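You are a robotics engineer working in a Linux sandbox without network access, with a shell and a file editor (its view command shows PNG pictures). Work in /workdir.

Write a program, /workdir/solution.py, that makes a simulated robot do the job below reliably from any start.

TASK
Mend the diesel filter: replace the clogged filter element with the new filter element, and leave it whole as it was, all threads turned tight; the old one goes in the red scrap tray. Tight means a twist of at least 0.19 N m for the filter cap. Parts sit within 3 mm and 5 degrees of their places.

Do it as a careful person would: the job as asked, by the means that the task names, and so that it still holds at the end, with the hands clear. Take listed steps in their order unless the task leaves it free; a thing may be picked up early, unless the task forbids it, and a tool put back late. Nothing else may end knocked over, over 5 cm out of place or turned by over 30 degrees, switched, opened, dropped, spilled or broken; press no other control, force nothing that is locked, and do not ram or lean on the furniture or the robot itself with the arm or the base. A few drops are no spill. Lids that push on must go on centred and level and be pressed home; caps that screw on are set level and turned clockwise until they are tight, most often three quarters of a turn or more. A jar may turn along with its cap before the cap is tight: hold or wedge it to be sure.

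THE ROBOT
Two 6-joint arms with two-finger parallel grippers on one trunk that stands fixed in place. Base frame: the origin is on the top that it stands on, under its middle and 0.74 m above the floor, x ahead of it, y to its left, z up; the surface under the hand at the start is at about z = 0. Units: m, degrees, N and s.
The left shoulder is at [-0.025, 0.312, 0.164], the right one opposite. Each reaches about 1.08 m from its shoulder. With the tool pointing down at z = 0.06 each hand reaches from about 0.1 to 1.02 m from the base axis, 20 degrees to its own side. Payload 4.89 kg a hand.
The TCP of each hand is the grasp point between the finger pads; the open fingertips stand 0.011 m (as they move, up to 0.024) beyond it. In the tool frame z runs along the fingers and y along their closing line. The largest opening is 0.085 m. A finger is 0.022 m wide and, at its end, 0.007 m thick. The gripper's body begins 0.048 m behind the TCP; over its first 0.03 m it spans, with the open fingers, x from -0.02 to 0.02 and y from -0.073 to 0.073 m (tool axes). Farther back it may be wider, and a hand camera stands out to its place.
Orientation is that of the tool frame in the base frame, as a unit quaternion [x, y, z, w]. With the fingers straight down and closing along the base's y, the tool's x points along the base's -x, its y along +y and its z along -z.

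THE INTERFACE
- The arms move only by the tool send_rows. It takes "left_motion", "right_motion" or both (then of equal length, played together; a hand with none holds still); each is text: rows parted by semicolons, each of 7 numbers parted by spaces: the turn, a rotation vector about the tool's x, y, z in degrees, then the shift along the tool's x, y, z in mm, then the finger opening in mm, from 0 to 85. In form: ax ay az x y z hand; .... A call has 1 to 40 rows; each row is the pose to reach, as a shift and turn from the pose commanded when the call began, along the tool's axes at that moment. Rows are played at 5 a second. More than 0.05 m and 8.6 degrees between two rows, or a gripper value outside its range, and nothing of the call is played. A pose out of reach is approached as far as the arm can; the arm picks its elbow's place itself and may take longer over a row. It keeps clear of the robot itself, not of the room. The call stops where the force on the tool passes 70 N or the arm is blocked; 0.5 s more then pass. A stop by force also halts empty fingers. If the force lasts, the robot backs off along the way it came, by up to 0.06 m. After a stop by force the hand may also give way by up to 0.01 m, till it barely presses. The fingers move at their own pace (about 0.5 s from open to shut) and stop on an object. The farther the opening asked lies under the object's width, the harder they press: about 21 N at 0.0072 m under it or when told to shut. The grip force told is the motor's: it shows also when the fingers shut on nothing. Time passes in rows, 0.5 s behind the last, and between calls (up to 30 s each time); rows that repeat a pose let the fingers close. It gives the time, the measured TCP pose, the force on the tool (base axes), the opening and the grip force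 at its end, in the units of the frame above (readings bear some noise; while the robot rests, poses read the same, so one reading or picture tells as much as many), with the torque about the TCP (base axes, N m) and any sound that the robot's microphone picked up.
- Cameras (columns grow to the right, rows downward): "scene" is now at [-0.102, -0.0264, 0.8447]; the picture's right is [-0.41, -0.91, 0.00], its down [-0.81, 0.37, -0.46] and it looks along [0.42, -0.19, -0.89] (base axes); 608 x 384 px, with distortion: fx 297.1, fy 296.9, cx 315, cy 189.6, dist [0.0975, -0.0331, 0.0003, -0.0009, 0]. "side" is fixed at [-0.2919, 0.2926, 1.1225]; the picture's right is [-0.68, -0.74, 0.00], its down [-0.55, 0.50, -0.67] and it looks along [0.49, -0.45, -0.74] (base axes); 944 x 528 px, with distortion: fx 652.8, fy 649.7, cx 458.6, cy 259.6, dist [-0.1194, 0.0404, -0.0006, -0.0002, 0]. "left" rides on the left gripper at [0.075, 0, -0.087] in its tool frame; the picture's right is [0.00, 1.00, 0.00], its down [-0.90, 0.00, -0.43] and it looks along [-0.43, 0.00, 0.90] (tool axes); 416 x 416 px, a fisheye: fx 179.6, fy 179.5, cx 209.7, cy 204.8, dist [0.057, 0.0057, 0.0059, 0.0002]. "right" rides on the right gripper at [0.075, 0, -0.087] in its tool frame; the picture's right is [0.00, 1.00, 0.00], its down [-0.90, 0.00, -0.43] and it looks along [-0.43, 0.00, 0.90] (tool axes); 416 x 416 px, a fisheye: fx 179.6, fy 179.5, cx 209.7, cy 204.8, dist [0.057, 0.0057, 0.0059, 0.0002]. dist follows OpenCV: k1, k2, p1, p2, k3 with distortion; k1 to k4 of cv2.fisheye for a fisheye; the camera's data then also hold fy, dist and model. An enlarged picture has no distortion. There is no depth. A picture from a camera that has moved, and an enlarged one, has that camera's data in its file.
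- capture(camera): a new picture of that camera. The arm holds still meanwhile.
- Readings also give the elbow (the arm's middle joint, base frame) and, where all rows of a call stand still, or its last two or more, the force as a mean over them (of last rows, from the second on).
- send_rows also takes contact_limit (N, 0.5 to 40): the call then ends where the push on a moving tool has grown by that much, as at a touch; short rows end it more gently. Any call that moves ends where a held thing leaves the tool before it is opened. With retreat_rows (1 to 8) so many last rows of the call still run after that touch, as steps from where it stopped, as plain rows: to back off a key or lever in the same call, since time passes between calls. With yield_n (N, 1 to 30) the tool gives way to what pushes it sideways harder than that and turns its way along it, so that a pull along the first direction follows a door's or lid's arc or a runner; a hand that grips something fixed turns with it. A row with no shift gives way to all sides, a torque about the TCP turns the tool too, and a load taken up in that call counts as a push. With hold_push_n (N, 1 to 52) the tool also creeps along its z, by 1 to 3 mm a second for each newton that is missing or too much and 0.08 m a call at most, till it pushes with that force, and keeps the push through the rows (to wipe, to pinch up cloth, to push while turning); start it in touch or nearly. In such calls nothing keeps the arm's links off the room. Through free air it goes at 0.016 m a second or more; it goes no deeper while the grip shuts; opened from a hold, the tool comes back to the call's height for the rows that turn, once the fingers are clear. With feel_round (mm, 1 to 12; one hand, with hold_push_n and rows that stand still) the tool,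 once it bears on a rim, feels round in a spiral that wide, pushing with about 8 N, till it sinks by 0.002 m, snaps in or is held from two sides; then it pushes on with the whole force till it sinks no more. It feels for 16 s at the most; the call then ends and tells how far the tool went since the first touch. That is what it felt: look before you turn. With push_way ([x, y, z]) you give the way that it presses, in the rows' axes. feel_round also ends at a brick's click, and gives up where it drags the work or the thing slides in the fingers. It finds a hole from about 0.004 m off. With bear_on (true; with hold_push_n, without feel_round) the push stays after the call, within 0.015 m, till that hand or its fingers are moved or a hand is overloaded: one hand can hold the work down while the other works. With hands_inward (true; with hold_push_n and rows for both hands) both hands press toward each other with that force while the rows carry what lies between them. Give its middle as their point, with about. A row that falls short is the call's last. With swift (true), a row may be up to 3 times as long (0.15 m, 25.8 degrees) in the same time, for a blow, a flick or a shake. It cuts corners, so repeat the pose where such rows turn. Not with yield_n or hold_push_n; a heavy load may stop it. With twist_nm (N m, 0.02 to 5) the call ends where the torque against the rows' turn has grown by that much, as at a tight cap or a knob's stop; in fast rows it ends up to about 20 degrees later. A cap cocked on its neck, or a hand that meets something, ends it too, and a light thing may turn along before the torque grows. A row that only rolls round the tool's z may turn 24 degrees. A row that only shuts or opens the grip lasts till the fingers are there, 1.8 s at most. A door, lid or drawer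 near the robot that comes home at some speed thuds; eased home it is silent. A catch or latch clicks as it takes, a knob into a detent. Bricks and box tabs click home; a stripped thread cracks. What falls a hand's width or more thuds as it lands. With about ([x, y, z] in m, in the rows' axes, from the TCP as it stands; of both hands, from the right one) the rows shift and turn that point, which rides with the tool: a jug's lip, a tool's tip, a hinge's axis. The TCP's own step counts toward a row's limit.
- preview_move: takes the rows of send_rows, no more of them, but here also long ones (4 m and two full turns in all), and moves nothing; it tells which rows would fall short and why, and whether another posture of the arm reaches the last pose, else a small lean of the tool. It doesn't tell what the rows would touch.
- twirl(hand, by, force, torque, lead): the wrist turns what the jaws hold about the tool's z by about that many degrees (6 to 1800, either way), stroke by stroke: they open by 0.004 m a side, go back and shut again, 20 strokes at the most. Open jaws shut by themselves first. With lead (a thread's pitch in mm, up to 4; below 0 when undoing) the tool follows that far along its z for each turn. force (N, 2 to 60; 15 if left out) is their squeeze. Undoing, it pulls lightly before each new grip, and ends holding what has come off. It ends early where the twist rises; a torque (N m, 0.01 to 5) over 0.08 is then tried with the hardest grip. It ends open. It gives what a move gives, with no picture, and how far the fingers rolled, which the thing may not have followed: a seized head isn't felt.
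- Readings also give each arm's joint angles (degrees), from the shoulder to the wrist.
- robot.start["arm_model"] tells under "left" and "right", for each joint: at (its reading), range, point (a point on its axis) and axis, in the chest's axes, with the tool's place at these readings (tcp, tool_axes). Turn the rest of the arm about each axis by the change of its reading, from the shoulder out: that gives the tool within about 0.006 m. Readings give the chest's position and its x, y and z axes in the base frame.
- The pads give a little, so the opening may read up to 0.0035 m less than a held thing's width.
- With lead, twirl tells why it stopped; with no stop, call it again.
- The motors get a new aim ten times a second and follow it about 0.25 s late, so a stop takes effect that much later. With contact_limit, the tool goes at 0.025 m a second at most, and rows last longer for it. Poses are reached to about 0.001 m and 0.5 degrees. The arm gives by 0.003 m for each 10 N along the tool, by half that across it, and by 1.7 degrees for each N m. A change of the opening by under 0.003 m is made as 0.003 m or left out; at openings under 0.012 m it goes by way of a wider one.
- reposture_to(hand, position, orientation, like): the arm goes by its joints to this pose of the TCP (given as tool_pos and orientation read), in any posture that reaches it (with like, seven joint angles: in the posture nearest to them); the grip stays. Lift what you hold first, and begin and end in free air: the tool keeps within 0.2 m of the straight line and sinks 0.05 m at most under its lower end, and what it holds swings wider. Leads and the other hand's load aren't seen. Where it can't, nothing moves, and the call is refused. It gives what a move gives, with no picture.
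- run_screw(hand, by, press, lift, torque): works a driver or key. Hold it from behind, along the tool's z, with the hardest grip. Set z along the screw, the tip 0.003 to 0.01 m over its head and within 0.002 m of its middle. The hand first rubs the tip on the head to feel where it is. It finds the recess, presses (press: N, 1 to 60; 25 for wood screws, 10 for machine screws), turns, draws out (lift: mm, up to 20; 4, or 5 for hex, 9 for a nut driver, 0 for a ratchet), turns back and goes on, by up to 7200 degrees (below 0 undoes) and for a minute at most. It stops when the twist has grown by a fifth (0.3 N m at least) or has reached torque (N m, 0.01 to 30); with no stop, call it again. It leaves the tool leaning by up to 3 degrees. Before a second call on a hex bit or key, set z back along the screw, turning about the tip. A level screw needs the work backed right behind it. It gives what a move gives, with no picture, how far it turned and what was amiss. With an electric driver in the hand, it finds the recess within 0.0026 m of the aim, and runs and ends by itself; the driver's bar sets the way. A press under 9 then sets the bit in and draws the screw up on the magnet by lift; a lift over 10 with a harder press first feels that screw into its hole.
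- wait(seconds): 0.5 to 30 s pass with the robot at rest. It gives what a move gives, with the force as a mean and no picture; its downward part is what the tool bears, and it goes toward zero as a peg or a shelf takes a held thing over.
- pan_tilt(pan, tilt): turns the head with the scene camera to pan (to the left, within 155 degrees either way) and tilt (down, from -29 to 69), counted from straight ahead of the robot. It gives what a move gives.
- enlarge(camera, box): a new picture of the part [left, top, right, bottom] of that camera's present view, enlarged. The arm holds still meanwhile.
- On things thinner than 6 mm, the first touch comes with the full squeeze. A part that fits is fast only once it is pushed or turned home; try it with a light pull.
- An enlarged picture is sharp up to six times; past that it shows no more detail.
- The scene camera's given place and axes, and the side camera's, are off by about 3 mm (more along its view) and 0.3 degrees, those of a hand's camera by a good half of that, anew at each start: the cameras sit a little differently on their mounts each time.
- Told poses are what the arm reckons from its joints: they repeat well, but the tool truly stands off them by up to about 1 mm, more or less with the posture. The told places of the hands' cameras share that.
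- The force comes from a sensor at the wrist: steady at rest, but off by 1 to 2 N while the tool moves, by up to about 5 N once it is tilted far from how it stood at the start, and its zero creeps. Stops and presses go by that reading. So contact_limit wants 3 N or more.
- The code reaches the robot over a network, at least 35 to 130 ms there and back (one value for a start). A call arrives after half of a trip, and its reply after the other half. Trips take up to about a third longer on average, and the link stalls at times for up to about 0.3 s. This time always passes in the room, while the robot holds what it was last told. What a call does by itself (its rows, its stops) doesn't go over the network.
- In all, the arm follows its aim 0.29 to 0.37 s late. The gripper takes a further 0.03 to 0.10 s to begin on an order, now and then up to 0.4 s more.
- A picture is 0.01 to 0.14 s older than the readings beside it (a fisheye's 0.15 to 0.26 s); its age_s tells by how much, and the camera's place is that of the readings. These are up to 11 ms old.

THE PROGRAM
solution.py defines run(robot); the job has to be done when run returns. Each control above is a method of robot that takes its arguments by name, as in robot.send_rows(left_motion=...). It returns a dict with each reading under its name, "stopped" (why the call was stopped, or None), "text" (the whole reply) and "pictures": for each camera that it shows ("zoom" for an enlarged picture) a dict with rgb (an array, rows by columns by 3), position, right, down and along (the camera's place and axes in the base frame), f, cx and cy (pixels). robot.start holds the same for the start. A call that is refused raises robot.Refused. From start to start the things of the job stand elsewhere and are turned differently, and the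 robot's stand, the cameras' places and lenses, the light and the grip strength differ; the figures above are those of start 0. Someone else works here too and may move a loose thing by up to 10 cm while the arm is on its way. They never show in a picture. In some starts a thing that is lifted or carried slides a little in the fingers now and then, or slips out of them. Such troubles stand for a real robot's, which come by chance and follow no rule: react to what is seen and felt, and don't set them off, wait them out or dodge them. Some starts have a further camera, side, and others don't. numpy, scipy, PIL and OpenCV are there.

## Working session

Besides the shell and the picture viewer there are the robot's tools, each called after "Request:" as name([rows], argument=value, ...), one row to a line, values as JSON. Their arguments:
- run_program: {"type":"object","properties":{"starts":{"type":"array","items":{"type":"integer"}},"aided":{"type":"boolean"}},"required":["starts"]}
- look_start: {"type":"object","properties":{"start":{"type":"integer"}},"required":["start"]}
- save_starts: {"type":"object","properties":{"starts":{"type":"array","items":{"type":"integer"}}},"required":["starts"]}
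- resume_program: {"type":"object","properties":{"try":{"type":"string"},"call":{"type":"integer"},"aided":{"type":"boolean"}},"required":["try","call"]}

Start 0 reads:
clock: 0.0
left_tool_pos: [0.3884, -0.0097, 0.3723]
left_orientation: [0.0, 1.0, 0.0, 0.0]
left_force: [0.0, 0.0, 0.0]
left_moment: [0.0, 0.0, 0.0]
left_gripper_width: 0.0851
left_grasp_force: 0.0
left_joint angles: [38.3, 4.4, 0.0, 81.7, 86.1, 90.0, 38.3]
left_elbow: [0.081, 0.3938, 0.588]
right_tool_pos: [0.4308, -0.6034, 0.3335]
right_orientation: [-0.001, 1.0, 0.0, 0.002]
right_force: [0.0, 0.0, 0.0]
right_moment: [0.0, 0.0, 0.0]
right_gripper_width: 0.0851
right_grasp_force: 0.0
right_joint angles: [-45.3, -13.8, 0.0, 104.0, 90.3, 89.8, -45.4]
right_elbow: [-0.0061, -0.3432, 0.577]
chest position: [0.0003, -0.0002, 0.1641]
chest axes: [[1.0, 0.0, 0.0], [0.0, 1.0, 0.0], [0.0, 0.0, 1.0]]
head pan, tilt: [-24.5, 62.5]
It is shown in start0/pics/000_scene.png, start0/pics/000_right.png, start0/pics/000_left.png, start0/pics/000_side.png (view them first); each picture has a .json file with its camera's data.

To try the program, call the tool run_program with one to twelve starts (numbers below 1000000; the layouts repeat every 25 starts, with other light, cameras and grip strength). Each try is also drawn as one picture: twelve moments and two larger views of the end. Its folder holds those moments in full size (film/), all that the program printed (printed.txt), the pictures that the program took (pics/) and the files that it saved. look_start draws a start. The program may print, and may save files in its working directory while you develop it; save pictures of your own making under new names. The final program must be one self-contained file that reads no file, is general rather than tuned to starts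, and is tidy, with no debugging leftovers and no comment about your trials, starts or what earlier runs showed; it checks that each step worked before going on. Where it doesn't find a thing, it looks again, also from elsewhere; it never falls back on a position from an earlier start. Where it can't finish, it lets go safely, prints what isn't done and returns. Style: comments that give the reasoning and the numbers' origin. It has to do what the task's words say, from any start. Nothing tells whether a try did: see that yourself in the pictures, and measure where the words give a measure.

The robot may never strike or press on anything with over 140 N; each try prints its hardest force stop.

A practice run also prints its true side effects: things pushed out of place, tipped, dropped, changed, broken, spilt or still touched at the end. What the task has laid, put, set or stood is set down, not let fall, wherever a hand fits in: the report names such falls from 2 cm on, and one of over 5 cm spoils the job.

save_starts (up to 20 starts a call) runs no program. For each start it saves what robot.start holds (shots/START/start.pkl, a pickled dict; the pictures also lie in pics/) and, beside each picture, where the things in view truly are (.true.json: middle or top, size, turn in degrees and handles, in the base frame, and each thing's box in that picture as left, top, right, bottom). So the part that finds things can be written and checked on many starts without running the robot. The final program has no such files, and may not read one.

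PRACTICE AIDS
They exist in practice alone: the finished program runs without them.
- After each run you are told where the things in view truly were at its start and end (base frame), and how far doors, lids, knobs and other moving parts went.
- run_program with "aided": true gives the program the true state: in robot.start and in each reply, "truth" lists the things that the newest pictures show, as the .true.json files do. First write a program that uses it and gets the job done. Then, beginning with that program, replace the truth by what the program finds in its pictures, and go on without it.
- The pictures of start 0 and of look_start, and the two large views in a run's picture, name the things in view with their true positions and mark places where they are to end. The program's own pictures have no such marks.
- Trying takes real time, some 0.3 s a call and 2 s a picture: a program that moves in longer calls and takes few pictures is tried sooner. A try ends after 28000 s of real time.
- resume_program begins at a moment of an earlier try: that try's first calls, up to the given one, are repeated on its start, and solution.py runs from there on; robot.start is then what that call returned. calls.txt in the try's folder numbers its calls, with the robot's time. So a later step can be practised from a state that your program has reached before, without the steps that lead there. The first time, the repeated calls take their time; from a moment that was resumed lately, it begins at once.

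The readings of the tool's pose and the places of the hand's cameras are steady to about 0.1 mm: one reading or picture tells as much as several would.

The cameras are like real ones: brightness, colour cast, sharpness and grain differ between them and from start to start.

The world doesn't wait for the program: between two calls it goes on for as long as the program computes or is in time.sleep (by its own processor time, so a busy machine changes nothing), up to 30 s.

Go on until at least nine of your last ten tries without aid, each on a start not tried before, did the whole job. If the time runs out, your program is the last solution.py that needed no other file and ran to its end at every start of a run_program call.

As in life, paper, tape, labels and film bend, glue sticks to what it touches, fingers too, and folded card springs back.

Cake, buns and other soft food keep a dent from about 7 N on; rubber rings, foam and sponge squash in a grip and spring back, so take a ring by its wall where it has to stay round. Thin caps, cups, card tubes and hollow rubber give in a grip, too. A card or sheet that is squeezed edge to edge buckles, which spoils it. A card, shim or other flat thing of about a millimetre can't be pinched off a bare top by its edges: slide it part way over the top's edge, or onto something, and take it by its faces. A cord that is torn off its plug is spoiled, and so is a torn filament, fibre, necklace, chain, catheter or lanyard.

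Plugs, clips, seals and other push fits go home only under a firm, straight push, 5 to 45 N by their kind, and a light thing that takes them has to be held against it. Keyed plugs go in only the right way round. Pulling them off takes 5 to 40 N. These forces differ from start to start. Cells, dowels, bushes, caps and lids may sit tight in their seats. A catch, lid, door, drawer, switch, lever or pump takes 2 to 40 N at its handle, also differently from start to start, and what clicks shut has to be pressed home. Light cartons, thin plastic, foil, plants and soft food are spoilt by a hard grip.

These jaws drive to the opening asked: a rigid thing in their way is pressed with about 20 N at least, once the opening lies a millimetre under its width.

```bash
cd /workdir; ls -laR . | head -50; for f in start0/pics/*.json; do echo $f; cat $f; echo; done; nproc; free -g; python3 -c "import cv2, scipy, numpy; print(cv2.__version__, scipy.__version__, numpy.__version__)"; pip list 2>/dev/null
```

```text
.:
total 16
drwxr-xr-x  4 agent agent 4096 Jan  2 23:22 .
drwxr-xr-x 22 root  root  4096 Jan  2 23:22 ..
drwxr-xr-x  2 agent agent 4096 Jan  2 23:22 pics
drwxr-xr-x  3 agent agent 4096 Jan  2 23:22 start0

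./pics:
total 8
drwxr-xr-x 2 agent agent 4096 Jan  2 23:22 .
drwxr-xr-x 4 agent agent 4096 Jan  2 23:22 ..

./start0:
total 12
drwxr-xr-x 3 agent agent 4096 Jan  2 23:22 .
drwxr-xr-x 4 agent agent 4096 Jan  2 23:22 ..
drwxr-xr-x 2 agent agent 4096 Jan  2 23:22 pics

./start0/pics:
total 1520
drwxr-xr-x 2 agent agent   4096 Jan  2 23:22 .
drwxr-xr-x 3 agent agent   4096 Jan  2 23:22 ..
-rw-r--r-- 1 agent agent    271 Jan  1  1970 000_left.json
-rw-r--r-- 1 agent agent 249632 Jan  1  1970 000_left.png
-rw-r--r-- 1 agent agent    268 Jan  1  1970 000_right.json
-rw-r--r-- 1 agent agent 279386 Jan  1  1970 000_right.png
-rw-r--r-- 1 agent agent    278 Jan  1  1970 000_scene.json
-rw-r--r-- 1 agent agent 339371 Jan  1  1970 000_scene.png
-rw-r--r-- 1 agent agent    280 Jan  1  1970 000_side.json
-rw-r--r-- 1 agent agent 658820 Jan  1  1970 000_side.png
start0/pics/000_left.json
{"position": [0.3143, -0.0109, 0.4589], "right": [-0.0016, 1.0, -0.0002], "down": [0.9023, 0.0016, 0.4311], "along": [0.4311, 0.0005, -0.9023], "f": 179.6, "cx": 209.7, "cy": 204.8, "fy": 179.5, "dist": [0.057, 0.0057, 0.0059, 0.0002], "model": "fisheye", "age_s": 0.212}
start0/pics/000_right.json
{"position": [0.3543, -0.6039, 0.4204], "right": [-0.003, 1.0, 0.001], "down": [0.9011, 0.0022, 0.4337], "along": [0.4337, 0.0022, -0.9011], "f": 179.6, "cx": 209.7, "cy": 204.8, "fy": 179.5, "dist": [0.057, 0.0057, 0.0059, 0.0002], "model": "fisheye", "age_s": 0.186}
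start0/pics/000_scene.json
{"position": [-0.102, -0.0264, 0.8447], "right": [-0.414, -0.9103, 0.0], "down": [-0.8075, 0.3672, -0.4617], "along": [0.4202, -0.1911, -0.8871], "f": 297.1, "cx": 315.0, "cy": 189.6, "fy": 296.9, "dist": [0.0975, -0.0331, 0.0003, -0.0009, 0], "model": "radial", "age_s": 0.017}
start0/pics/000_side.json
{"position": [-0.2919, 0.2926, 1.1225], "right": [-0.6762, -0.7367, 0.0], "down": [-0.5477, 0.5027, -0.6688], "along": [0.4927, -0.4522, -0.7435], "f": 652.8, "cx": 458.6, "cy": 259.6, "fy": 649.7, "dist": [-0.1194, 0.0404, -0.0006, -0.0002, 0], "model": "radial", "age_s": 0.071}
2
               total        used        free      shared  buff/cache   available
Mem:               3           0           3           0           0           3
Swap:              0           0           0
4.12.0 1.16.1 2.3.5
```

View /workdir/start0/pics/000_scene.png

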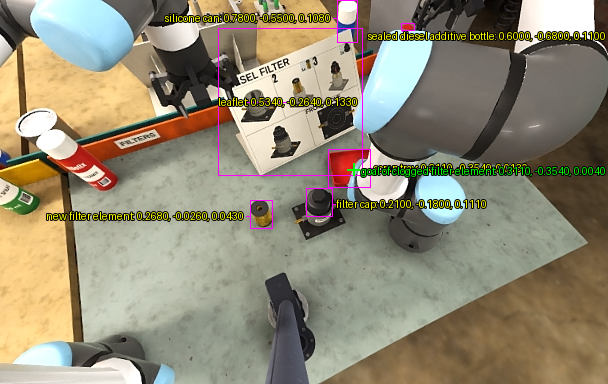

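View /workdir/start0/pics/000_side.png

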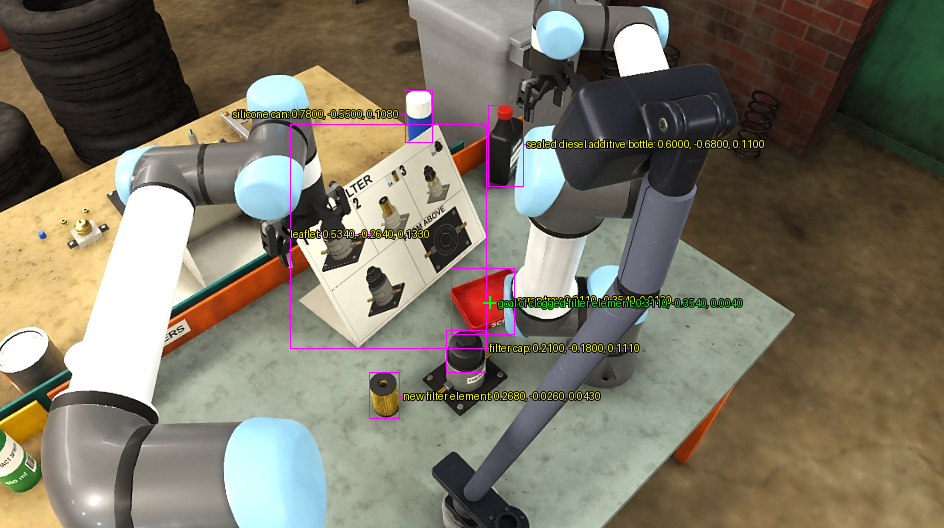

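View /workdir/start0/pics/000_left.png

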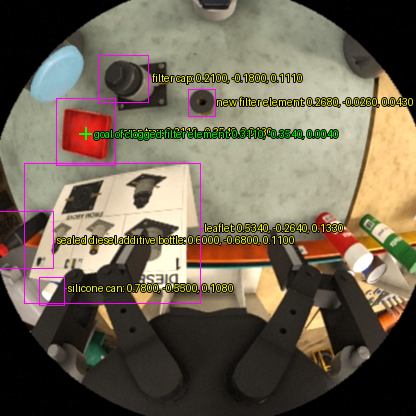

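View /workdir/start0/pics/000_right.png

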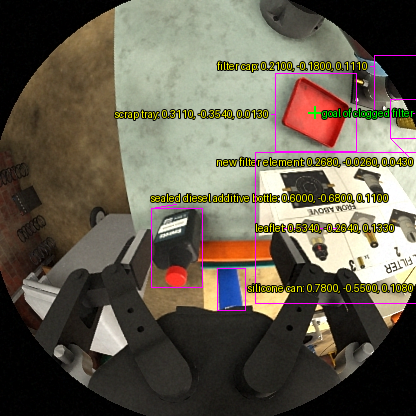

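Request:
save_starts(starts=[0,1,2,3,4,5,6,7,8,9,10,11,12,13,14,15,16,17,18,19])

```text
shots/0: start.pkl, pics/000_scene.true.json, pics/000_right.true.json, pics/000_left.true.json, pics/000_side.true.json
shots/1: start.pkl, pics/000_scene.true.json, pics/000_right.true.json, pics/000_left.true.json, pics/000_side.true.json
shots/2: start.pkl, pics/000_scene.true.json, pics/000_right.true.json, pics/000_left.true.json, pics/000_side.true.json
shots/3: start.pkl, pics/000_scene.true.json, pics/000_right.true.json, pics/000_left.true.json, pics/000_side.true.json
shots/4: start.pkl, pics/000_scene.true.json, pics/000_right.true.json, pics/000_left.true.json, pics/000_side.true.json
shots/5: start.pkl, pics/000_scene.true.json, pics/000_right.true.json, pics/000_left.true.json, pics/000_side.true.json
shots/6: start.pkl, pics/000_scene.true.json, pics/000_right.true.json, pics/000_left.true.json, pics/000_side.true.json
shots/7: start.pkl, pics/000_scene.true.json, pics/000_right.true.json, pics/000_left.true.json, pics/000_side.true.json
shots/8: start.pkl, pics/000_scene.true.json, pics/000_right.true.json, pics/000_left.true.json, pics/000_side.true.json
shots/9: start.pkl, pics/000_scene.true.json, pics/000_right.true.json, pics/000_left.true.json, pics/000_side.true.json
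shots/10: start.pkl, pics/000_scene.true.json, pics/000_right.true.json, pics/000_left.true.json, pics/000_side.true.json
shots/11: start.pkl, pics/000_scene.true.json, pics/000_right.true.json, pics/000_left.true.json, pics/000_side.true.json
shots/12: start.pkl, pics/000_scene.true.json, pics/000_right.true.json, pics/000_left.true.json, pics/000_side.true.json
shots/13: start.pkl, pics/000_scene.true.json, pics/000_right.true.json, pics/000_left.true.json, pics/000_side.true.json
shots/14: start.pkl, pics/000_scene.true.json, pics/000_right.true.json, pics/000_left.true.json, pics/000_side.true.json
shots/15: start.pkl, pics/000_scene.true.json, pics/000_right.true.json, pics/000_left.true.json, pics/000_side.true.json
shots/16: start.pkl, pics/000_scene.true.json, pics/000_right.true.json, pics/000_left.true.json, pics/000_side.true.json
shots/17: start.pkl, pics/000_scene.true.json, pics/000_right.true.json, pics/000_left.true.json, pics/000_side.true.json
shots/18: start.pkl, pics/000_scene.true.json, pics/000_right.true.json, pics/000_left.true.json, pics/000_side.true.json
shots/19: start.pkl, pics/000_scene.true.json, pics/000_right.true.json, pics/000_left.true.json, pics/000_side.true.json
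```

```bash
cd /workdir; cat shots/0/pics/000_scene.true.json; echo; python3 -c "
import pickle, json
d=pickle.load(open('shots/0/start.pkl','rb'))
for k,v in d.items():
    if k=='pictures':
        for c,p in v.items(): print(c,{a:(b if a!='rgb' else b.shape) for a,b in p.items()})
    else: print(k,':',v)
"
python3 -c "
import pickle, json,glob
for s in range(20):
    d=pickle.load(open(f'/workdir/shots/{s}/start.pkl','rb'))
    T={}
    for f in glob.glob(f'/workdir/shots/{s}/pics/*.true.json'):
        j=json.load(open(f))
        for t in (j if isinstance(j,list) else j['things']): T[t['name']]=t
    print(s, d['left_tool_pos'], d['right_tool_pos'], d['head pan, tilt'], d['chest position'], list(d['pictures']))
    for n,t in T.items(): print('   ',{k:v for k,v in t.items() if k!='box'})
"
```

```text
{"time_s": 0.0, "things": [{"name": "new filter element", "centre": [0.268, -0.026, 0.043], "size": [0.05, 0.05, 0.085], "yaw": 129.0, "tilt": 0, "foot_top_z": [0.0, 0.085], "box": [250, 200, 272, 228]}, {"name": "filter cap", "centre": [0.21, -0.18, 0.111], "size": [0.074, 0.074, 0.067], "yaw": -90.0, "tilt": 0, "foot_top_z": [0.077, 0.144], "box": [306, 188, 332, 216]}, {"name": "red scrap tray", "top": [0.311, -0.354, 0.004], "size": [0.14, 0.11], "yaw": -108.0}, {"name": "sealed diesel additive bottle", "centre": [0.6, -0.68, 0.11], "size": [0.1, 0.06, 0.22], "yaw": -70.0, "tilt": 0, "foot_top_z": [0.0, 0.22], "box": [401, 23, 414, 30]}, {"name": "leaflet", "centre": [0.534, -0.264, 0.133], "size": [0.42, 0.193, 0.265], "yaw": -83.0, "tilt": 0, "foot_top_z": [0.0, 0.265], "box": [218, 28, 362, 175]}, {"name": "silicone can", "centre": [0.78, -0.55, 0.108], "size": [0.064, 0.061, 0.215], "yaw": 69.0, "tilt": 0, "foot_top_z": [0.0, 0.215], "box": [337, 0, 357, 42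]}, {"name": "scrap tray", "centre": [0.311, -0.354, 0.013], "size": [0.15, 0.12, 0.025], "yaw": -108.0, "tilt": 0, "foot_top_z": [0.0, 0.025], "box": [328, 149, 370, 187]}]}
stopped : None
text : clock: 0.0
left_tool_pos: [0.3884, -0.0097, 0.3723]
left_orientation: [0.0, 1.0, 0.0, 0.0]
left_force: [0.0, 0.0, 0.0]
left_moment: [0.0, 0.0, 0.0]
left_gripper_width: 0.0851
left_grasp_force: 0.0
left_joint angles: [38.3, 4.4, 0.0, 81.7, 86.1, 90.0, 38.3]
left_elbow: [0.081, 0.3938, 0.588]
right_tool_pos: [0.4308, -0.6034, 0.3335]
right_orientation: [-0.001, 1.0, 0.0, 0.002]
right_force: [0.0, 0.0, 0.0]
right_moment: [0.0, 0.0, 0.0]
right_gripper_width: 0.0851
right_grasp_force: 0.0
right_joint angles: [-45.3, -13.8, 0.0, 104.0, 90.3, 89.8, -45.4]
right_elbow: [-0.0061, -0.3432, 0.577]
chest position: [0.0003, -0.0002, 0.1641]
chest axes: [[1.0, 0.0, 0.0], [0.0, 1.0, 0.0], [0.0, 0.0, 1.0]]
head pan, tilt: [-24.5, 62.5]
clock : 0.0
left_tool_pos : [0.3884, -0.0097, 0.3723]
left_orientation : [0.0, 1.0, 0.0, 0.0]
left_force : [0.0, 0.0, 0.0]
left_moment : [0.0, 0.0, 0.0]
left_gripper_width : 0.0851
left_grasp_force : 0.0
left_joint angles : [38.3, 4.4, 0.0, 81.7, 86.1, 90.0, 38.3]
left_elbow : [0.081, 0.3938, 0.588]
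right_tool_pos : [0.4308, -0.6034, 0.3335]
right_orientation : [-0.001, 1.0, 0.0, 0.002]
right_force : [0.0, 0.0, 0.0]
right_moment : [0.0, 0.0, 0.0]
right_gripper_width : 0.0851
right_grasp_force : 0.0
right_joint angles : [-45.3, -13.8, 0.0, 104.0, 90.3, 89.8, -45.4]
right_elbow : [-0.0061, -0.3432, 0.577]
chest position : [0.0003, -0.0002, 0.1641]
chest axes : [[1.0, 0.0, 0.0], [0.0, 1.0, 0.0], [0.0, 0.0, 1.0]]
head pan, tilt : [-24.5, 62.5]
scene {'position': array([-0.102 , -0.0264,  0.8447]), 'right': array([-0.414 , -0.9103,  0.    ]), 'down': array([-0.8075,  0.3672, -0.4617]), 'along': array([ 0.4202, -0.1911, -0.8871]), 'f': 297.1, 'cx': 315.0, 'cy': 189.6, 'fy': 296.9, 'dist': array([ 0.0975, -0.0331,  0.0003, -0.0009,  0.    ]), 'model': 'radial', 'age_s': 0.017, 'rgb': (384, 608, 3)}
right {'position': array([ 0.3543, -0.6039,  0.4204]), 'right': array([-0.003,  1.   ,  0.001]), 'down': array([0.9011, 0.0022, 0.4337]), 'along': array([ 0.4337,  0.0022, -0.9011]), 'f': 179.6, 'cx': 209.7, 'cy': 204.8, 'fy': 179.5, 'dist': array([0.057 , 0.0057, 0.0059, 0.0002]), 'model': 'fisheye', 'age_s': 0.186, 'rgb': (416, 416, 3)}
left {'position': array([ 0.3143, -0.0109,  0.4589]), 'right': array([-1.6e-03,  1.0e+00, -2.0e-04]), 'down': array([0.9023, 0.0016, 0.4311]), 'along': array([ 4.311e-01,  5.000e-04, -9.023e-01]), 'f': 179.6, 'cx': 209.7, 'cy': 204.8, 'fy': 179.5, 'dist': array([0.057 , 0.0057, 0.0059, 0.0002]), 'model': 'fisheye', 'age_s': 0.212, 'rgb': (416, 416, 3)}
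side {'position': array([-0.2919,  0.2926,  1.1225]), 'right': array([-0.6762, -0.7367,  0.    ]), 'down': array([-0.5477,  0.5027, -0.6688]), 'along': array([ 0.4927, -0.4522, -0.7435]), 'f': 652.8, 'cx': 458.6, 'cy': 259.6, 'fy': 649.7, 'dist': array([-0.1194,  0.0404, -0.0006, -0.0002,  0.    ]), 'model': 'radial', 'age_s': 0.071, 'rgb': (528, 944, 3)}
arm_model : {'left': {'at': [38.28, 4.4, 0.0, 81.68, 86.14, 89.99, 38.26], 'range': [[-170.0, 170.0], [-95.0, 112.0], [0.0, 0.0], [2.0, 164.0], [-66.0, 273.0], [-170.0, 170.0], [-175.0, 175.0]], 'point': [[0.06, 0.42, 0.0], [-0.0255, 0.3117, 0.0], [-0.0255, 0.3117, 0.0], [0.0813, 0.3943, 0.4238], [0.3883, 0.152, 0.4505], [0.3096, 0.0523, 0.4505], [0.3882, -0.0097, 0.3506]], 'axis': [[0.0, 0.0, -1.0], [0.6195, 0.785, 0.0], [0.0, 0.0, 0.0], [0.6195, 0.785, 0.0], [-0.6195, -0.785, 0.0], [0.785, -0.6195, 0.0009], [-0.0006, 0.0007, 1.0]], 'slides': [False, False, False, False, False, False, False], 'tcp': [0.3883, -0.0098, 0.2086], 'tool_axes': [[-1.0, 0.0003, -0.0006], [0.0003, 1.0, -0.0007], [0.0006, -0.0007, -1.0]]}, 'right': {'at': [-45.31, -13.8, 0.0, 104.01, 90.32, 89.84, -45.38], 'range': [[-170.0, 170.0], [-95.0, 112.0], [0.0, 0.0], [2.0, 164.0], [-66.0, 273.0], [-170.0, 170.0], [-175.0, 175.0]], 'point': [[0.06, -0.42, 0.0], [0.1581, -0.323, 0.0], [0.1581, -0.323, 0.0], [-0.0063, -0.343, 0.4128], [0.2693, -0.6217, 0.4113], [0.3596, -0.5324, 0.4113], [0.4303, -0.6034, 0.3115]], 'axis': [[0.0, 0.0, 1.0], [0.711, 0.7032, 0.0], [0.0, 0.0, 0.0], [0.711, 0.7032, 0.0], [-0.711, -0.7032, 0.0], [-0.7032, 0.711, -0.0019], [0.0033, 0.0006, -1.0]], 'slides': [False, False, False, False, False, False, False], 'tcp': [0.4307, -0.6033, 0.1695], 'tool_axes': [[-1.0, -0.0011, -0.0033], [-0.0011, 1.0, 0.0006], [0.0033, 0.0006, -1.0]]}}
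0 [0.3884, -0.0097, 0.3723] [0.4308, -0.6034, 0.3335] [-24.5, 62.5] [0.0003, -0.0002, 0.1641] ['scene', 'right', 'left', 'side']
    {'name': 'new filter element', 'centre': [0.268, -0.026, 0.043], 'size': [0.05, 0.05, 0.085], 'yaw': 129.0, 'tilt': 0, 'foot_top_z': [0.0, 0.085]}
    {'name': 'filter cap', 'centre': [0.21, -0.18, 0.111], 'size': [0.074, 0.074, 0.067], 'yaw': -90.0, 'tilt': 0, 'foot_top_z': [0.077, 0.144]}
    {'name': 'red scrap tray', 'top': [0.311, -0.354, 0.004], 'size': [0.14, 0.11], 'yaw': -108.0}
    {'name': 'sealed diesel additive bottle', 'centre': [0.6, -0.68, 0.11], 'size': [0.1, 0.06, 0.22], 'yaw': -70.0, 'tilt': 0, 'foot_top_z': [0.0, 0.22]}
    {'name': 'leaflet', 'centre': [0.534, -0.264, 0.133], 'size': [0.42, 0.193, 0.265], 'yaw': -83.0, 'tilt': 0, 'foot_top_z': [0.0, 0.265]}
    {'name': 'silicone can', 'centre': [0.78, -0.55, 0.108], 'size': [0.064, 0.061, 0.215], 'yaw': 69.0, 'tilt': 0, 'foot_top_z': [0.0, 0.215]}
    {'name': 'scrap tray', 'centre': [0.311, -0.354, 0.013], 'size': [0.15, 0.12, 0.025], 'yaw': -108.0, 'tilt': 0, 'foot_top_z': [0.0, 0.025]}
1 [0.5574, 0.065, 0.35] [0.5192, -0.4008, 0.3029] [-14.7, 62.0] [0.0001, -0.0001, 0.164] ['scene', 'right', 'left', 'side']
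    {'name': 'new filter element', 'centre': [0.249, 0.074, 0.043], 'size': [0.05, 0.05, 0.085], 'yaw': -17.0, 'tilt': 0, 'foot_top_z': [0.0, 0.085]}
    {'name': 'filter cap', 'centre': [0.31, -0.08, 0.111], 'size': [0.074, 0.074, 0.067], 'yaw': -90.0, 'tilt': 0, 'foot_top_z': [0.077, 0.144]}
    {'name': 'red scrap tray', 'top': [0.424, -0.291, 0.004], 'size': [0.14, 0.11], 'yaw': -100.0}
    {'name': 'leaflet', 'centre': [0.617, -0.003, 0.133], 'size': [0.42, 0.193, 0.265], 'yaw': -88.0, 'tilt': 0, 'foot_top_z': [0.0, 0.265]}
    {'name': 'scrap tray', 'centre': [0.424, -0.291, 0.013], 'size': [0.15, 0.12, 0.025], 'yaw': -100.0, 'tilt': 0, 'foot_top_z': [0.0, 0.025]}
    {'name': 'sealed diesel additive bottle', 'centre': [0.7, -0.58, 0.11], 'size': [0.1, 0.06, 0.22], 'yaw': -70.0, 'tilt': 0, 'foot_top_z': [0.0, 0.22]}
    {'name': 'silicone can', 'centre': [0.88, -0.45, 0.108], 'size': [0.064, 0.061, 0.215], 'yaw': 69.0, 'tilt': 0, 'foot_top_z': [0.0, 0.215]}
2 [0.4721, -0.0475, 0.2972] [0.4352, -0.5037, 0.2825] [-31.6, 63.2] [0.0001, 0.0001, 0.164] ['scene', 'right', 'left', 'side']
    {'name': 'new filter element', 'centre': [0.227, -0.024, 0.043], 'size': [0.05, 0.05, 0.085], 'yaw': -21.0, 'tilt': 0, 'foot_top_z': [0.0, 0.085]}
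    {'name': 'filter cap', 'centre': [0.31, -0.18, 0.111], 'size': [0.074, 0.074, 0.067], 'yaw': -90.0, 'tilt': 0, 'foot_top_z': [0.077, 0.144]}
    {'name': 'red scrap tray', 'top': [0.301, -0.402, 0.004], 'size': [0.14, 0.11], 'yaw': -58.0}
    {'name': 'leaflet', 'centre': [0.588, -0.252, 0.133], 'size': [0.42, 0.193, 0.265], 'yaw': -71.0, 'tilt': 0, 'foot_top_z': [0.0, 0.265]}
    {'name': 'scrap tray', 'centre': [0.301, -0.402, 0.013], 'size': [0.15, 0.12, 0.025], 'yaw': -58.0, 'tilt': 0, 'foot_top_z': [0.0, 0.025]}
    {'name': 'sealed diesel additive bottle', 'centre': [0.7, -0.68, 0.11], 'size': [0.1, 0.06, 0.22], 'yaw': -70.0, 'tilt': 0, 'foot_top_z': [0.0, 0.22]}
3 [0.5608, -0.0124, 0.3431] [0.5086, -0.5295, 0.375] [-26.8, 61.3] [0.0001, 0.0, 0.1639] ['scene', 'right', 'left', 'side']
    {'name': 'new filter element', 'centre': [0.248, -0.046, 0.043], 'size': [0.05, 0.05, 0.085], 'yaw': -21.0, 'tilt': 0, 'foot_top_z': [0.0, 0.085]}
    {'name': 'filter cap', 'centre': [0.31, -0.18, 0.111], 'size': [0.074, 0.074, 0.067], 'yaw': -90.0, 'tilt': 0, 'foot_top_z': [0.077, 0.144]}
    {'name': 'red scrap tray', 'top': [0.392, -0.386, 0.004], 'size': [0.14, 0.11], 'yaw': -111.0}
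    {'name': 'leaflet', 'centre': [0.604, -0.23, 0.133], 'size': [0.42, 0.193, 0.265], 'yaw': -88.0, 'tilt': 0, 'foot_top_z': [0.0, 0.265]}
    {'name': 'sealed diesel additive bottle', 'centre': [0.7, -0.68, 0.11], 'size': [0.1, 0.06, 0.22], 'yaw': -70.0, 'tilt': 0, 'foot_top_z': [0.0, 0.22]}
    {'name': 'scrap tray', 'centre': [0.392, -0.386, 0.013], 'size': [0.15, 0.12, 0.025], 'yaw': -111.0, 'tilt': 0, 'foot_top_z': [0.0, 0.025]}
4 [0.3836, -0.0614, 0.3513] [0.3707, -0.4697, 0.3065] [-14.4, 62.9] [-0.0002, 0.0001, 0.1641] ['scene', 'right', 'left', 'side']
    {'name': 'new filter element', 'centre': [0.237, 0.093, 0.043], 'size': [0.05, 0.05, 0.085], 'yaw': -14.0, 'tilt': 0, 'foot_top_z': [0.0, 0.085]}
    {'name': 'filter cap', 'centre': [0.31, -0.18, 0.111], 'size': [0.074, 0.074, 0.067], 'yaw': -90.0, 'tilt': 0, 'foot_top_z': [0.077, 0.144]}
    {'name': 'red scrap tray', 'top': [0.336, -0.394, 0.004], 'size': [0.14, 0.11], 'yaw': -56.0}
    {'name': 'scrap tray', 'centre': [0.336, -0.394, 0.013], 'size': [0.15, 0.12, 0.025], 'yaw': -56.0, 'tilt': 0, 'foot_top_z': [0.0, 0.025]}
    {'name': 'leaflet', 'centre': [0.556, -0.277, 0.133], 'size': [0.42, 0.193, 0.265], 'yaw': -86.0, 'tilt': 0, 'foot_top_z': [0.0, 0.265]}
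    {'name': 'sealed diesel additive bottle', 'centre': [0.7, -0.68, 0.11], 'size': [0.1, 0.06, 0.22], 'yaw': -70.0, 'tilt': 0, 'foot_top_z': [0.0, 0.22]}
5 [0.4735, -0.0391, 0.2868] [0.4022, -0.5233, 0.3293] [-49.2, 68.8] [-0.0001, 0.0001, 0.164] ['scene', 'right', 'left', 'side']
    {'name': 'new filter element', 'centre': [0.089, -0.033, 0.043], 'size': [0.05, 0.05, 0.085], 'yaw': -173.0, 'tilt': 0, 'foot_top_z': [0.0, 0.085]}
    {'name': 'filter cap', 'centre': [0.31, -0.08, 0.111], 'size': [0.074, 0.074, 0.067], 'yaw': -90.0, 'tilt': 0, 'foot_top_z': [0.077, 0.144]}
    {'name': 'red scrap tray', 'top': [0.209, -0.284, 0.004], 'size': [0.14, 0.11], 'yaw': -82.0}
    {'name': 'leaflet', 'centre': [0.598, -0.06, 0.133], 'size': [0.42, 0.193, 0.265], 'yaw': -100.0, 'tilt': 0, 'foot_top_z': [0.0, 0.265]}
    {'name': 'sealed diesel additive bottle', 'centre': [0.7, -0.58, 0.11], 'size': [0.1, 0.06, 0.22], 'yaw': -70.0, 'tilt': 0, 'foot_top_z': [0.0, 0.22]}
    {'name': 'scrap tray', 'centre': [0.209, -0.284, 0.013], 'size': [0.15, 0.12, 0.025], 'yaw': -82.0, 'tilt': 0, 'foot_top_z': [0.0, 0.025]}
6 [0.3858, -0.0446, 0.3686] [0.4269, -0.5392, 0.348] [-55.8, 67.8] [0.0001, -0.0, 0.1641] ['scene', 'right', 'left', 'side']
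    {'name': 'new filter element', 'centre': [0.159, -0.069, 0.043], 'size': [0.05, 0.05, 0.085], 'yaw': -126.0, 'tilt': 0, 'foot_top_z': [0.0, 0.085]}
    {'name': 'filter cap', 'centre': [0.26, -0.13, 0.111], 'size': [0.074, 0.074, 0.067], 'yaw': -90.0, 'tilt': 0, 'foot_top_z': [0.077, 0.144]}
    {'name': 'red scrap tray', 'top': [0.331, -0.33, 0.004], 'size': [0.14, 0.11], 'yaw': -78.0}
    {'name': 'sealed diesel additive bottle', 'centre': [0.65, -0.63, 0.11], 'size': [0.1, 0.06, 0.22], 'yaw': -70.0, 'tilt': 0, 'foot_top_z': [0.0, 0.22]}
    {'name': 'leaflet', 'centre': [0.565, -0.252, 0.133], 'size': [0.42, 0.193, 0.265], 'yaw': -80.0, 'tilt': 0, 'foot_top_z': [0.0, 0.265]}
    {'name': 'scrap tray', 'centre': [0.331, -0.33, 0.013], 'size': [0.15, 0.12, 0.025], 'yaw': -78.0, 'tilt': 0, 'foot_top_z': [0.0, 0.025]}
7 [0.5605, -0.0202, 0.3454] [0.3661, -0.4707, 0.3391] [-27.9, 63.3] [-0.0001, 0.0001, 0.1639] ['scene', 'right', 'left', 'side']
    {'name': 'new filter element', 'centre': [0.222, -0.002, 0.043], 'size': [0.05, 0.05, 0.085], 'yaw': 50.0, 'tilt': 0, 'foot_top_z': [0.0, 0.085]}
    {'name': 'filter cap', 'centre': [0.21, -0.18, 0.111], 'size': [0.074, 0.074, 0.067], 'yaw': -90.0, 'tilt': 0, 'foot_top_z': [0.077, 0.144]}
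    {'name': 'red scrap tray', 'top': [0.305, -0.368, 0.004], 'size': [0.14, 0.11], 'yaw': -69.0}
    {'name': 'scrap tray', 'centre': [0.305, -0.368, 0.013], 'size': [0.15, 0.12, 0.025], 'yaw': -69.0, 'tilt': 0, 'foot_top_z': [0.0, 0.025]}
    {'name': 'leaflet', 'centre': [0.841, -0.03, 0.133], 'size': [0.42, 0.193, 0.265], 'yaw': 90.0, 'tilt': 0, 'foot_top_z': [0.0, 0.265]}
    {'name': 'sealed diesel additive bottle', 'centre': [0.6, -0.68, 0.11], 'size': [0.1, 0.06, 0.22], 'yaw': -70.0, 'tilt': 0, 'foot_top_z': [0.0, 0.22]}
8 [0.4655, -0.0922, 0.3021] [0.542, -0.5917, 0.3468] [-41.5, 63.0] [-0.0002, -0.0001, 0.164] ['scene', 'right', 'left', 'side']
    {'name': 'new filter element', 'centre': [0.237, -0.046, 0.043], 'size': [0.05, 0.05, 0.085], 'yaw': 90.0, 'tilt': 0, 'foot_top_z': [0.0, 0.085]}
    {'name': 'filter cap', 'centre': [0.31, -0.18, 0.111], 'size': [0.074, 0.074, 0.067], 'yaw': -90.0, 'tilt': 0, 'foot_top_z': [0.077, 0.144]}
    {'name': 'red scrap tray', 'top': [0.359, -0.363, 0.004], 'size': [0.14, 0.11], 'yaw': -103.0}
    {'name': 'leaflet', 'centre': [0.605, -0.224, 0.133], 'size': [0.42, 0.193, 0.265], 'yaw': -83.0, 'tilt': 0, 'foot_top_z': [0.0, 0.265]}
    {'name': 'sealed diesel additive bottle', 'centre': [0.7, -0.68, 0.11], 'size': [0.1, 0.06, 0.22], 'yaw': -70.0, 'tilt': 0, 'foot_top_z': [0.0, 0.22]}
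    {'name': 'scrap tray', 'centre': [0.359, -0.363, 0.013], 'size': [0.15, 0.12, 0.025], 'yaw': -103.0, 'tilt': 0, 'foot_top_z': [0.0, 0.025]}
    {'name': 'silicone can', 'centre': [0.88, -0.55, 0.108], 'size': [0.064, 0.061, 0.215], 'yaw': 69.0, 'tilt': 0, 'foot_top_z': [0.0, 0.215]}
9 [0.3862, -0.0394, 0.3241] [0.3917, -0.565, 0.3194] [-21.1, 52.3] [0.0001, 0.0001, 0.1641] ['scene', 'right', 'left', 'side']
    {'name': 'new filter element', 'centre': [0.243, -0.046, 0.043], 'size': [0.05, 0.05, 0.085], 'yaw': 33.0, 'tilt': 0, 'foot_top_z': [0.0, 0.085]}
    {'name': 'filter cap', 'centre': [0.31, -0.18, 0.111], 'size': [0.074, 0.074, 0.067], 'yaw': -90.0, 'tilt': 0, 'foot_top_z': [0.077, 0.144]}
    {'name': 'red scrap tray', 'top': [0.225, -0.421, 0.004], 'size': [0.14, 0.11], 'yaw': -86.0}
    {'name': 'scrap tray', 'centre': [0.225, -0.421, 0.013], 'size': [0.15, 0.12, 0.025], 'yaw': -86.0, 'tilt': 0, 'foot_top_z': [0.0, 0.025]}
    {'name': 'leaflet', 'centre': [0.608, -0.273, 0.133], 'size': [0.42, 0.193, 0.265], 'yaw': -89.0, 'tilt': 0, 'foot_top_z': [0.0, 0.265]}
    {'name': 'sealed diesel additive bottle', 'centre': [0.7, -0.68, 0.11], 'size': [0.1, 0.06, 0.22], 'yaw': -70.0, 'tilt': 0, 'foot_top_z': [0.0, 0.22]}
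10 [0.5487, 0.1163, 0.3277] [0.5009, -0.2528, 0.3674] [-4.6, 61.2] [-0.0, -0.0, 0.1641] ['scene', 'right', 'left', 'side']
    {'name': 'new filter element', 'centre': [0.381, 0.193, 0.043], 'size': [0.05, 0.05, 0.085], 'yaw': 125.0, 'tilt': 0, 'foot_top_z': [0.0, 0.085]}
    {'name': 'filter cap', 'centre': [0.31, -0.08, 0.111], 'size': [0.074, 0.074, 0.067], 'yaw': -90.0, 'tilt': 0, 'foot_top_z': [0.077, 0.144]}
    {'name': 'red scrap tray', 'top': [0.347, -0.271, 0.004], 'size': [0.14, 0.11], 'yaw': -124.0}
    {'name': 'leaflet', 'centre': [0.624, -0.068, 0.133], 'size': [0.42, 0.193, 0.265], 'yaw': -97.0, 'tilt': 0, 'foot_top_z': [0.0, 0.265]}
    {'name': 'scrap tray', 'centre': [0.347, -0.271, 0.013], 'size': [0.15, 0.12, 0.025], 'yaw': -124.0, 'tilt': 0, 'foot_top_z': [0.0, 0.025]}
    {'name': 'brake cleaner can', 'centre': [0.69, 0.47, 0.108], 'size': [0.064, 0.061, 0.215], 'yaw': -112.0, 'tilt': 0, 'foot_top_z': [0.0, 0.215]}
11 [0.3829, -0.0644, 0.3312] [0.4576, -0.4873, 0.2966] [-33.0, 59.1] [0.0, -0.0001, 0.1641] ['scene', 'right', 'left', 'side']
    {'name': 'new filter element', 'centre': [0.421, -0.157, 0.043], 'size': [0.05, 0.05, 0.085], 'yaw': -161.0, 'tilt': 0, 'foot_top_z': [0.0, 0.085]}
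    {'name': 'filter cap', 'centre': [0.31, -0.18, 0.111], 'size': [0.074, 0.074, 0.067], 'yaw': -90.0, 'tilt': 0, 'foot_top_z': [0.077, 0.144]}
    {'name': 'red scrap tray', 'top': [0.314, -0.381, 0.004], 'size': [0.14, 0.11], 'yaw': -73.0}
    {'name': 'scrap tray', 'centre': [0.314, -0.381, 0.013], 'size': [0.15, 0.12, 0.025], 'yaw': -73.0, 'tilt': 0, 'foot_top_z': [0.0, 0.025]}
    {'name': 'leaflet', 'centre': [0.602, -0.243, 0.133], 'size': [0.42, 0.193, 0.265], 'yaw': -98.0, 'tilt': 0, 'foot_top_z': [0.0, 0.265]}
    {'name': 'sealed diesel additive bottle', 'centre': [0.7, -0.68, 0.11], 'size': [0.1, 0.06, 0.22], 'yaw': -70.0, 'tilt': 0, 'foot_top_z': [0.0, 0.22]}
12 [0.3854, -0.0507, 0.2948] [0.5008, -0.5949, 0.2957] [-25.3, 64.1] [-0.0002, -0.0, 0.1639] ['scene', 'right', 'left', 'side']
    {'name': 'new filter element', 'centre': [0.193, -0.1, 0.043], 'size': [0.05, 0.05, 0.085], 'yaw': 65.0, 'tilt': 0, 'foot_top_z': [0.0, 0.085]}
    {'name': 'filter cap', 'centre': [0.31, -0.08, 0.111], 'size': [0.074, 0.074, 0.067], 'yaw': -90.0, 'tilt': 0, 'foot_top_z': [0.077, 0.144]}
    {'name': 'red scrap tray', 'top': [0.187, -0.244, 0.004], 'size': [0.14, 0.11], 'yaw': -93.0}
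    {'name': 'sealed diesel additive bottle', 'centre': [0.7, -0.58, 0.11], 'size': [0.1, 0.06, 0.22], 'yaw': -70.0, 'tilt': 0, 'foot_top_z': [0.0, 0.22]}
    {'name': 'leaflet', 'centre': [0.635, -0.13, 0.133], 'size': [0.42, 0.193, 0.265], 'yaw': -89.0, 'tilt': 0, 'foot_top_z': [0.0, 0.265]}
    {'name': 'scrap tray', 'centre': [0.187, -0.244, 0.013], 'size': [0.15, 0.12, 0.025], 'yaw': -93.0, 'tilt': 0, 'foot_top_z': [0.0, 0.025]}
    {'name': 'silicone can', 'centre': [0.88, -0.45, 0.108], 'size': [0.064, 0.061, 0.215], 'yaw': 69.0, 'tilt': 0, 'foot_top_z': [0.0, 0.215]}
13 [0.3889, -0.007, 0.3748] [0.3349, -0.4952, 0.3042] [-33.6, 65.4] [-0.0001, -0.0, 0.1641] ['scene', 'right', 'left', 'side']
    {'name': 'new filter element', 'centre': [0.125, -0.093, 0.043], 'size': [0.05, 0.05, 0.085], 'yaw': -161.0, 'tilt': 0, 'foot_top_z': [0.0, 0.085]}
    {'name': 'filter cap', 'centre': [0.31, -0.08, 0.111], 'size': [0.074, 0.074, 0.067], 'yaw': -90.0, 'tilt': 0, 'foot_top_z': [0.077, 0.144]}
    {'name': 'red scrap tray', 'top': [0.4, -0.31, 0.004], 'size': [0.14, 0.11], 'yaw': -100.0}
    {'name': 'scrap tray', 'centre': [0.4, -0.31, 0.013], 'size': [0.15, 0.12, 0.025], 'yaw': -100.0, 'tilt': 0, 'foot_top_z': [0.0, 0.025]}
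    {'name': 'leaflet', 'centre': [0.638, -0.172, 0.133], 'size': [0.42, 0.193, 0.265], 'yaw': -94.0, 'tilt': 0, 'foot_top_z': [0.0, 0.265]}
    {'name': 'sealed diesel additive bottle', 'centre': [0.7, -0.58, 0.11], 'size': [0.1, 0.06, 0.22], 'yaw': -70.0, 'tilt': 0, 'foot_top_z': [0.0, 0.22]}
14 [0.3851, -0.0496, 0.3787] [0.5224, -0.544, 0.2969] [-13.5, 65.9] [-0.0001, -0.0001, 0.164] ['scene', 'right', 'left', 'side']
    {'name': 'new filter element', 'centre': [0.298, -0.009, 0.043], 'size': [0.05, 0.05, 0.085], 'yaw': 109.0, 'tilt': 0, 'foot_top_z': [0.0, 0.085]}
    {'name': 'filter cap', 'centre': [0.31, -0.18, 0.111], 'size': [0.074, 0.074, 0.067], 'yaw': -90.0, 'tilt': 0, 'foot_top_z': [0.077, 0.144]}
    {'name': 'red scrap tray', 'top': [0.168, -0.27, 0.004], 'size': [0.14, 0.11], 'yaw': -65.0}
    {'name': 'sealed diesel additive bottle', 'centre': [0.7, -0.68, 0.11], 'size': [0.1, 0.06, 0.22], 'yaw': -70.0, 'tilt': 0, 'foot_top_z': [0.0, 0.22]}
    {'name': 'leaflet', 'centre': [0.526, -0.269, 0.133], 'size': [0.42, 0.193, 0.265], 'yaw': -99.0, 'tilt': 0, 'foot_top_z': [0.0, 0.265]}
    {'name': 'silicone can', 'centre': [0.88, -0.55, 0.108], 'size': [0.064, 0.061, 0.215], 'yaw': 69.0, 'tilt': 0, 'foot_top_z': [0.0, 0.215]}
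15 [0.6051, 0.0638, 0.294] [0.5628, -0.4049, 0.3434] [-0.6, 64.0] [0.0, -0.0001, 0.164] ['scene', 'right', 'left', 'side']
    {'name': 'new filter element', 'centre': [0.207, 0.155, 0.043], 'size': [0.05, 0.05, 0.085], 'yaw': -126.0, 'tilt': 0, 'foot_top_z': [0.0, 0.085]}
    {'name': 'filter cap', 'centre': [0.31, -0.08, 0.111], 'size': [0.074, 0.074, 0.067], 'yaw': -90.0, 'tilt': 0, 'foot_top_z': [0.077, 0.144]}
    {'name': 'red scrap tray', 'top': [0.403, -0.272, 0.004], 'size': [0.14, 0.11], 'yaw': -56.0}
    {'name': 'leaflet', 'centre': [0.941, 0.07, 0.133], 'size': [0.42, 0.193, 0.265], 'yaw': 90.0, 'tilt': 0, 'foot_top_z': [0.0, 0.265]}
    {'name': 'sealed diesel additive bottle', 'centre': [0.7, -0.58, 0.11], 'size': [0.1, 0.06, 0.22], 'yaw': -70.0, 'tilt': 0, 'foot_top_z': [0.0, 0.22]}
    {'name': 'scrap tray', 'centre': [0.403, -0.272, 0.013], 'size': [0.15, 0.12, 0.025], 'yaw': -56.0, 'tilt': 0, 'foot_top_z': [0.0, 0.025]}
    {'name': 'silicone can', 'centre': [0.88, -0.45, 0.108], 'size': [0.064, 0.061, 0.215], 'yaw': 69.0, 'tilt': 0, 'foot_top_z': [0.0, 0.215]}
16 [0.3866, -0.0376, 0.3538] [0.3776, -0.5338, 0.2866] [-60.2, 62.6] [0.0001, 0.0001, 0.164] ['scene', 'right', 'left', 'side']
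    {'name': 'new filter element', 'centre': [0.205, -0.148, 0.043], 'size': [0.05, 0.05, 0.085], 'yaw': 150.0, 'tilt': 0, 'foot_top_z': [0.0, 0.085]}
    {'name': 'filter cap', 'centre': [0.31, -0.18, 0.111], 'size': [0.074, 0.074, 0.067], 'yaw': -90.0, 'tilt': 0, 'foot_top_z': [0.077, 0.144]}
    {'name': 'red scrap tray', 'top': [0.286, -0.436, 0.004], 'size': [0.14, 0.11], 'yaw': -64.0}
    {'name': 'scrap tray', 'centre': [0.286, -0.436, 0.013], 'size': [0.15, 0.12, 0.025], 'yaw': -64.0, 'tilt': 0, 'foot_top_z': [0.0, 0.025]}
    {'name': 'leaflet', 'centre': [0.493, -0.302, 0.133], 'size': [0.42, 0.193, 0.265], 'yaw': -92.0, 'tilt': 0, 'foot_top_z': [0.0, 0.265]}
    {'name': 'sealed diesel additive bottle', 'centre': [0.7, -0.68, 0.11], 'size': [0.1, 0.06, 0.22], 'yaw': -70.0, 'tilt': 0, 'foot_top_z': [0.0, 0.22]}
17 [0.3863, -0.0469, 0.3236] [0.414, -0.5517, 0.3552] [-56.9, 54.5] [0.0001, 0.0001, 0.1639] ['scene', 'right', 'left', 'side']
    {'name': 'new filter element', 'centre': [0.255, -0.087, 0.043], 'size': [0.05, 0.05, 0.085], 'yaw': -43.0, 'tilt': 0, 'foot_top_z': [0.0, 0.085]}
    {'name': 'filter cap', 'centre': [0.31, -0.18, 0.111], 'size': [0.074, 0.074, 0.067], 'yaw': -90.0, 'tilt': 0, 'foot_top_z': [0.077, 0.144]}
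    {'name': 'red scrap tray', 'top': [0.278, -0.403, 0.004], 'size': [0.14, 0.11], 'yaw': -126.0}
    {'name': 'leaflet', 'centre': [0.599, -0.313, 0.133], 'size': [0.42, 0.193, 0.265], 'yaw': -72.0, 'tilt': 0, 'foot_top_z': [0.0, 0.265]}
    {'name': 'scrap tray', 'centre': [0.278, -0.403, 0.013], 'size': [0.15, 0.12, 0.025], 'yaw': -126.0, 'tilt': 0, 'foot_top_z': [0.0, 0.025]}
    {'name': 'sealed diesel additive bottle', 'centre': [0.7, -0.68, 0.11], 'size': [0.1, 0.06, 0.22], 'yaw': -70.0, 'tilt': 0, 'foot_top_z': [0.0, 0.22]}
18 [0.5606, -0.0234, 0.3053] [0.5503, -0.5819, 0.3322] [-50.9, 59.3] [0.0002, -0.0, 0.1639] ['scene', 'right', 'left', 'side']
    {'name': 'new filter element', 'centre': [0.072, -0.184, 0.043], 'size': [0.05, 0.05, 0.085], 'yaw': 148.0, 'tilt': 0, 'foot_top_z': [0.0, 0.085]}
    {'name': 'filter cap', 'centre': [0.21, -0.18, 0.111], 'size': [0.074, 0.074, 0.067], 'yaw': -90.0, 'tilt': 0, 'foot_top_z': [0.077, 0.144]}
    {'name': 'red scrap tray', 'top': [0.232, -0.375, 0.004], 'size': [0.14, 0.11], 'yaw': -113.0}
    {'name': 'sealed diesel additive bottle', 'centre': [0.6, -0.68, 0.11], 'size': [0.1, 0.06, 0.22], 'yaw': -70.0, 'tilt': 0, 'foot_top_z': [0.0, 0.22]}
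    {'name': 'silicone can', 'centre': [0.78, -0.55, 0.108], 'size': [0.064, 0.061, 0.215], 'yaw': 69.0, 'tilt': 0, 'foot_top_z': [0.0, 0.215]}
    {'name': 'leaflet', 'centre': [0.841, -0.03, 0.133], 'size': [0.42, 0.193, 0.265], 'yaw': 90.0, 'tilt': 0, 'foot_top_z': [0.0, 0.265]}
    {'name': 'brake cleaner can', 'centre': [0.59, 0.37, 0.108], 'size': [0.064, 0.061, 0.215], 'yaw': -112.0, 'tilt': 0, 'foot_top_z': [0.0, 0.215]}
19 [0.386, -0.039, 0.3349] [0.4337, -0.5421, 0.3861] [-39.2, 59.9] [0.0, -0.0001, 0.164] ['scene', 'right', 'left', 'side']
    {'name': 'new filter element', 'centre': [0.142, -0.037, 0.043], 'size': [0.05, 0.05, 0.085], 'yaw': -135.0, 'tilt': 0, 'foot_top_z': [0.0, 0.085]}
    {'name': 'filter cap', 'centre': [0.31, -0.08, 0.111], 'size': [0.074, 0.074, 0.067], 'yaw': -90.0, 'tilt': 0, 'foot_top_z': [0.077, 0.144]}
    {'name': 'red scrap tray', 'top': [0.387, -0.295, 0.004], 'size': [0.14, 0.11], 'yaw': -58.0}
    {'name': 'leaflet', 'centre': [0.639, 0.016, 0.133], 'size': [0.42, 0.193, 0.265], 'yaw': -90.0, 'tilt': 0, 'foot_top_z': [0.0, 0.265]}
    {'name': 'sealed diesel additive bottle', 'centre': [0.7, -0.58, 0.11], 'size': [0.1, 0.06, 0.22], 'yaw': -70.0, 'tilt': 0, 'foot_top_z': [0.0, 0.22]}
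    {'name': 'scrap tray', 'centre': [0.387, -0.295, 0.013], 'size': [0.15, 0.12, 0.025], 'yaw': -58.0, 'tilt': 0, 'foot_top_z': [0.0, 0.025]}
```

```bash
cd /workdir; mkdir -p dev view; cat > dev/mont.py <<'E'
import pickle, numpy as np, cv2
for cam,n,cols in (('scene',12,3),('side',6,2)):
    for b in range(0,20,n):
        ims=[]
        for s in range(b,min(b+n,20)):
            d=pickle.load(open(f'/workdir/shots/{s}/start.pkl','rb'))
            im=d['pictures'][cam]['rgb'][:,:,::-1].copy()
            cv2.putText(im,str(s),(5,25),0,0.9,(0,255,255),2)
            ims.append(im)
        H=max(i.shape[0] for i in ims);W=max(i.shape[1] for i in ims)
        print(cam,[i.shape for i in ims])
        rows=(len(ims)+cols-1)//cols
        M=np.zeros((H*rows,W*cols,3),np.uint8)
        for k,i in enumerate(ims): M[k//cols*H:k//cols*H+i.shape[0],k%cols*W:k%cols*W+i.shape[1]]=i
        cv2.imwrite(f'/workdir/view/m_{cam}_{b}.png',M)
E
python3 dev/mont.py
```

```text
scene [(384, 608, 3), (384, 608, 3), (384, 608, 3), (384, 608, 3), (384, 608, 3), (384, 608, 3), (384, 608, 3), (384, 608, 3), (384, 608, 3), (384, 608, 3), (384, 608, 3), (384, 608, 3)]
scene [(384, 608, 3), (384, 608, 3), (384, 608, 3), (384, 608, 3), (384, 608, 3), (384, 608, 3), (384, 608, 3), (384, 608, 3)]
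side [(528, 944, 3), (528, 944, 3), (528, 944, 3), (528, 944, 3), (528, 944, 3), (528, 944, 3)]
side [(528, 944, 3), (528, 944, 3), (528, 944, 3), (528, 944, 3), (528, 944, 3), (528, 944, 3)]
side [(528, 944, 3), (528, 944, 3), (528, 944, 3), (528, 944, 3), (528, 944, 3), (528, 944, 3)]
side [(528, 944, 3), (528, 944, 3)]
```

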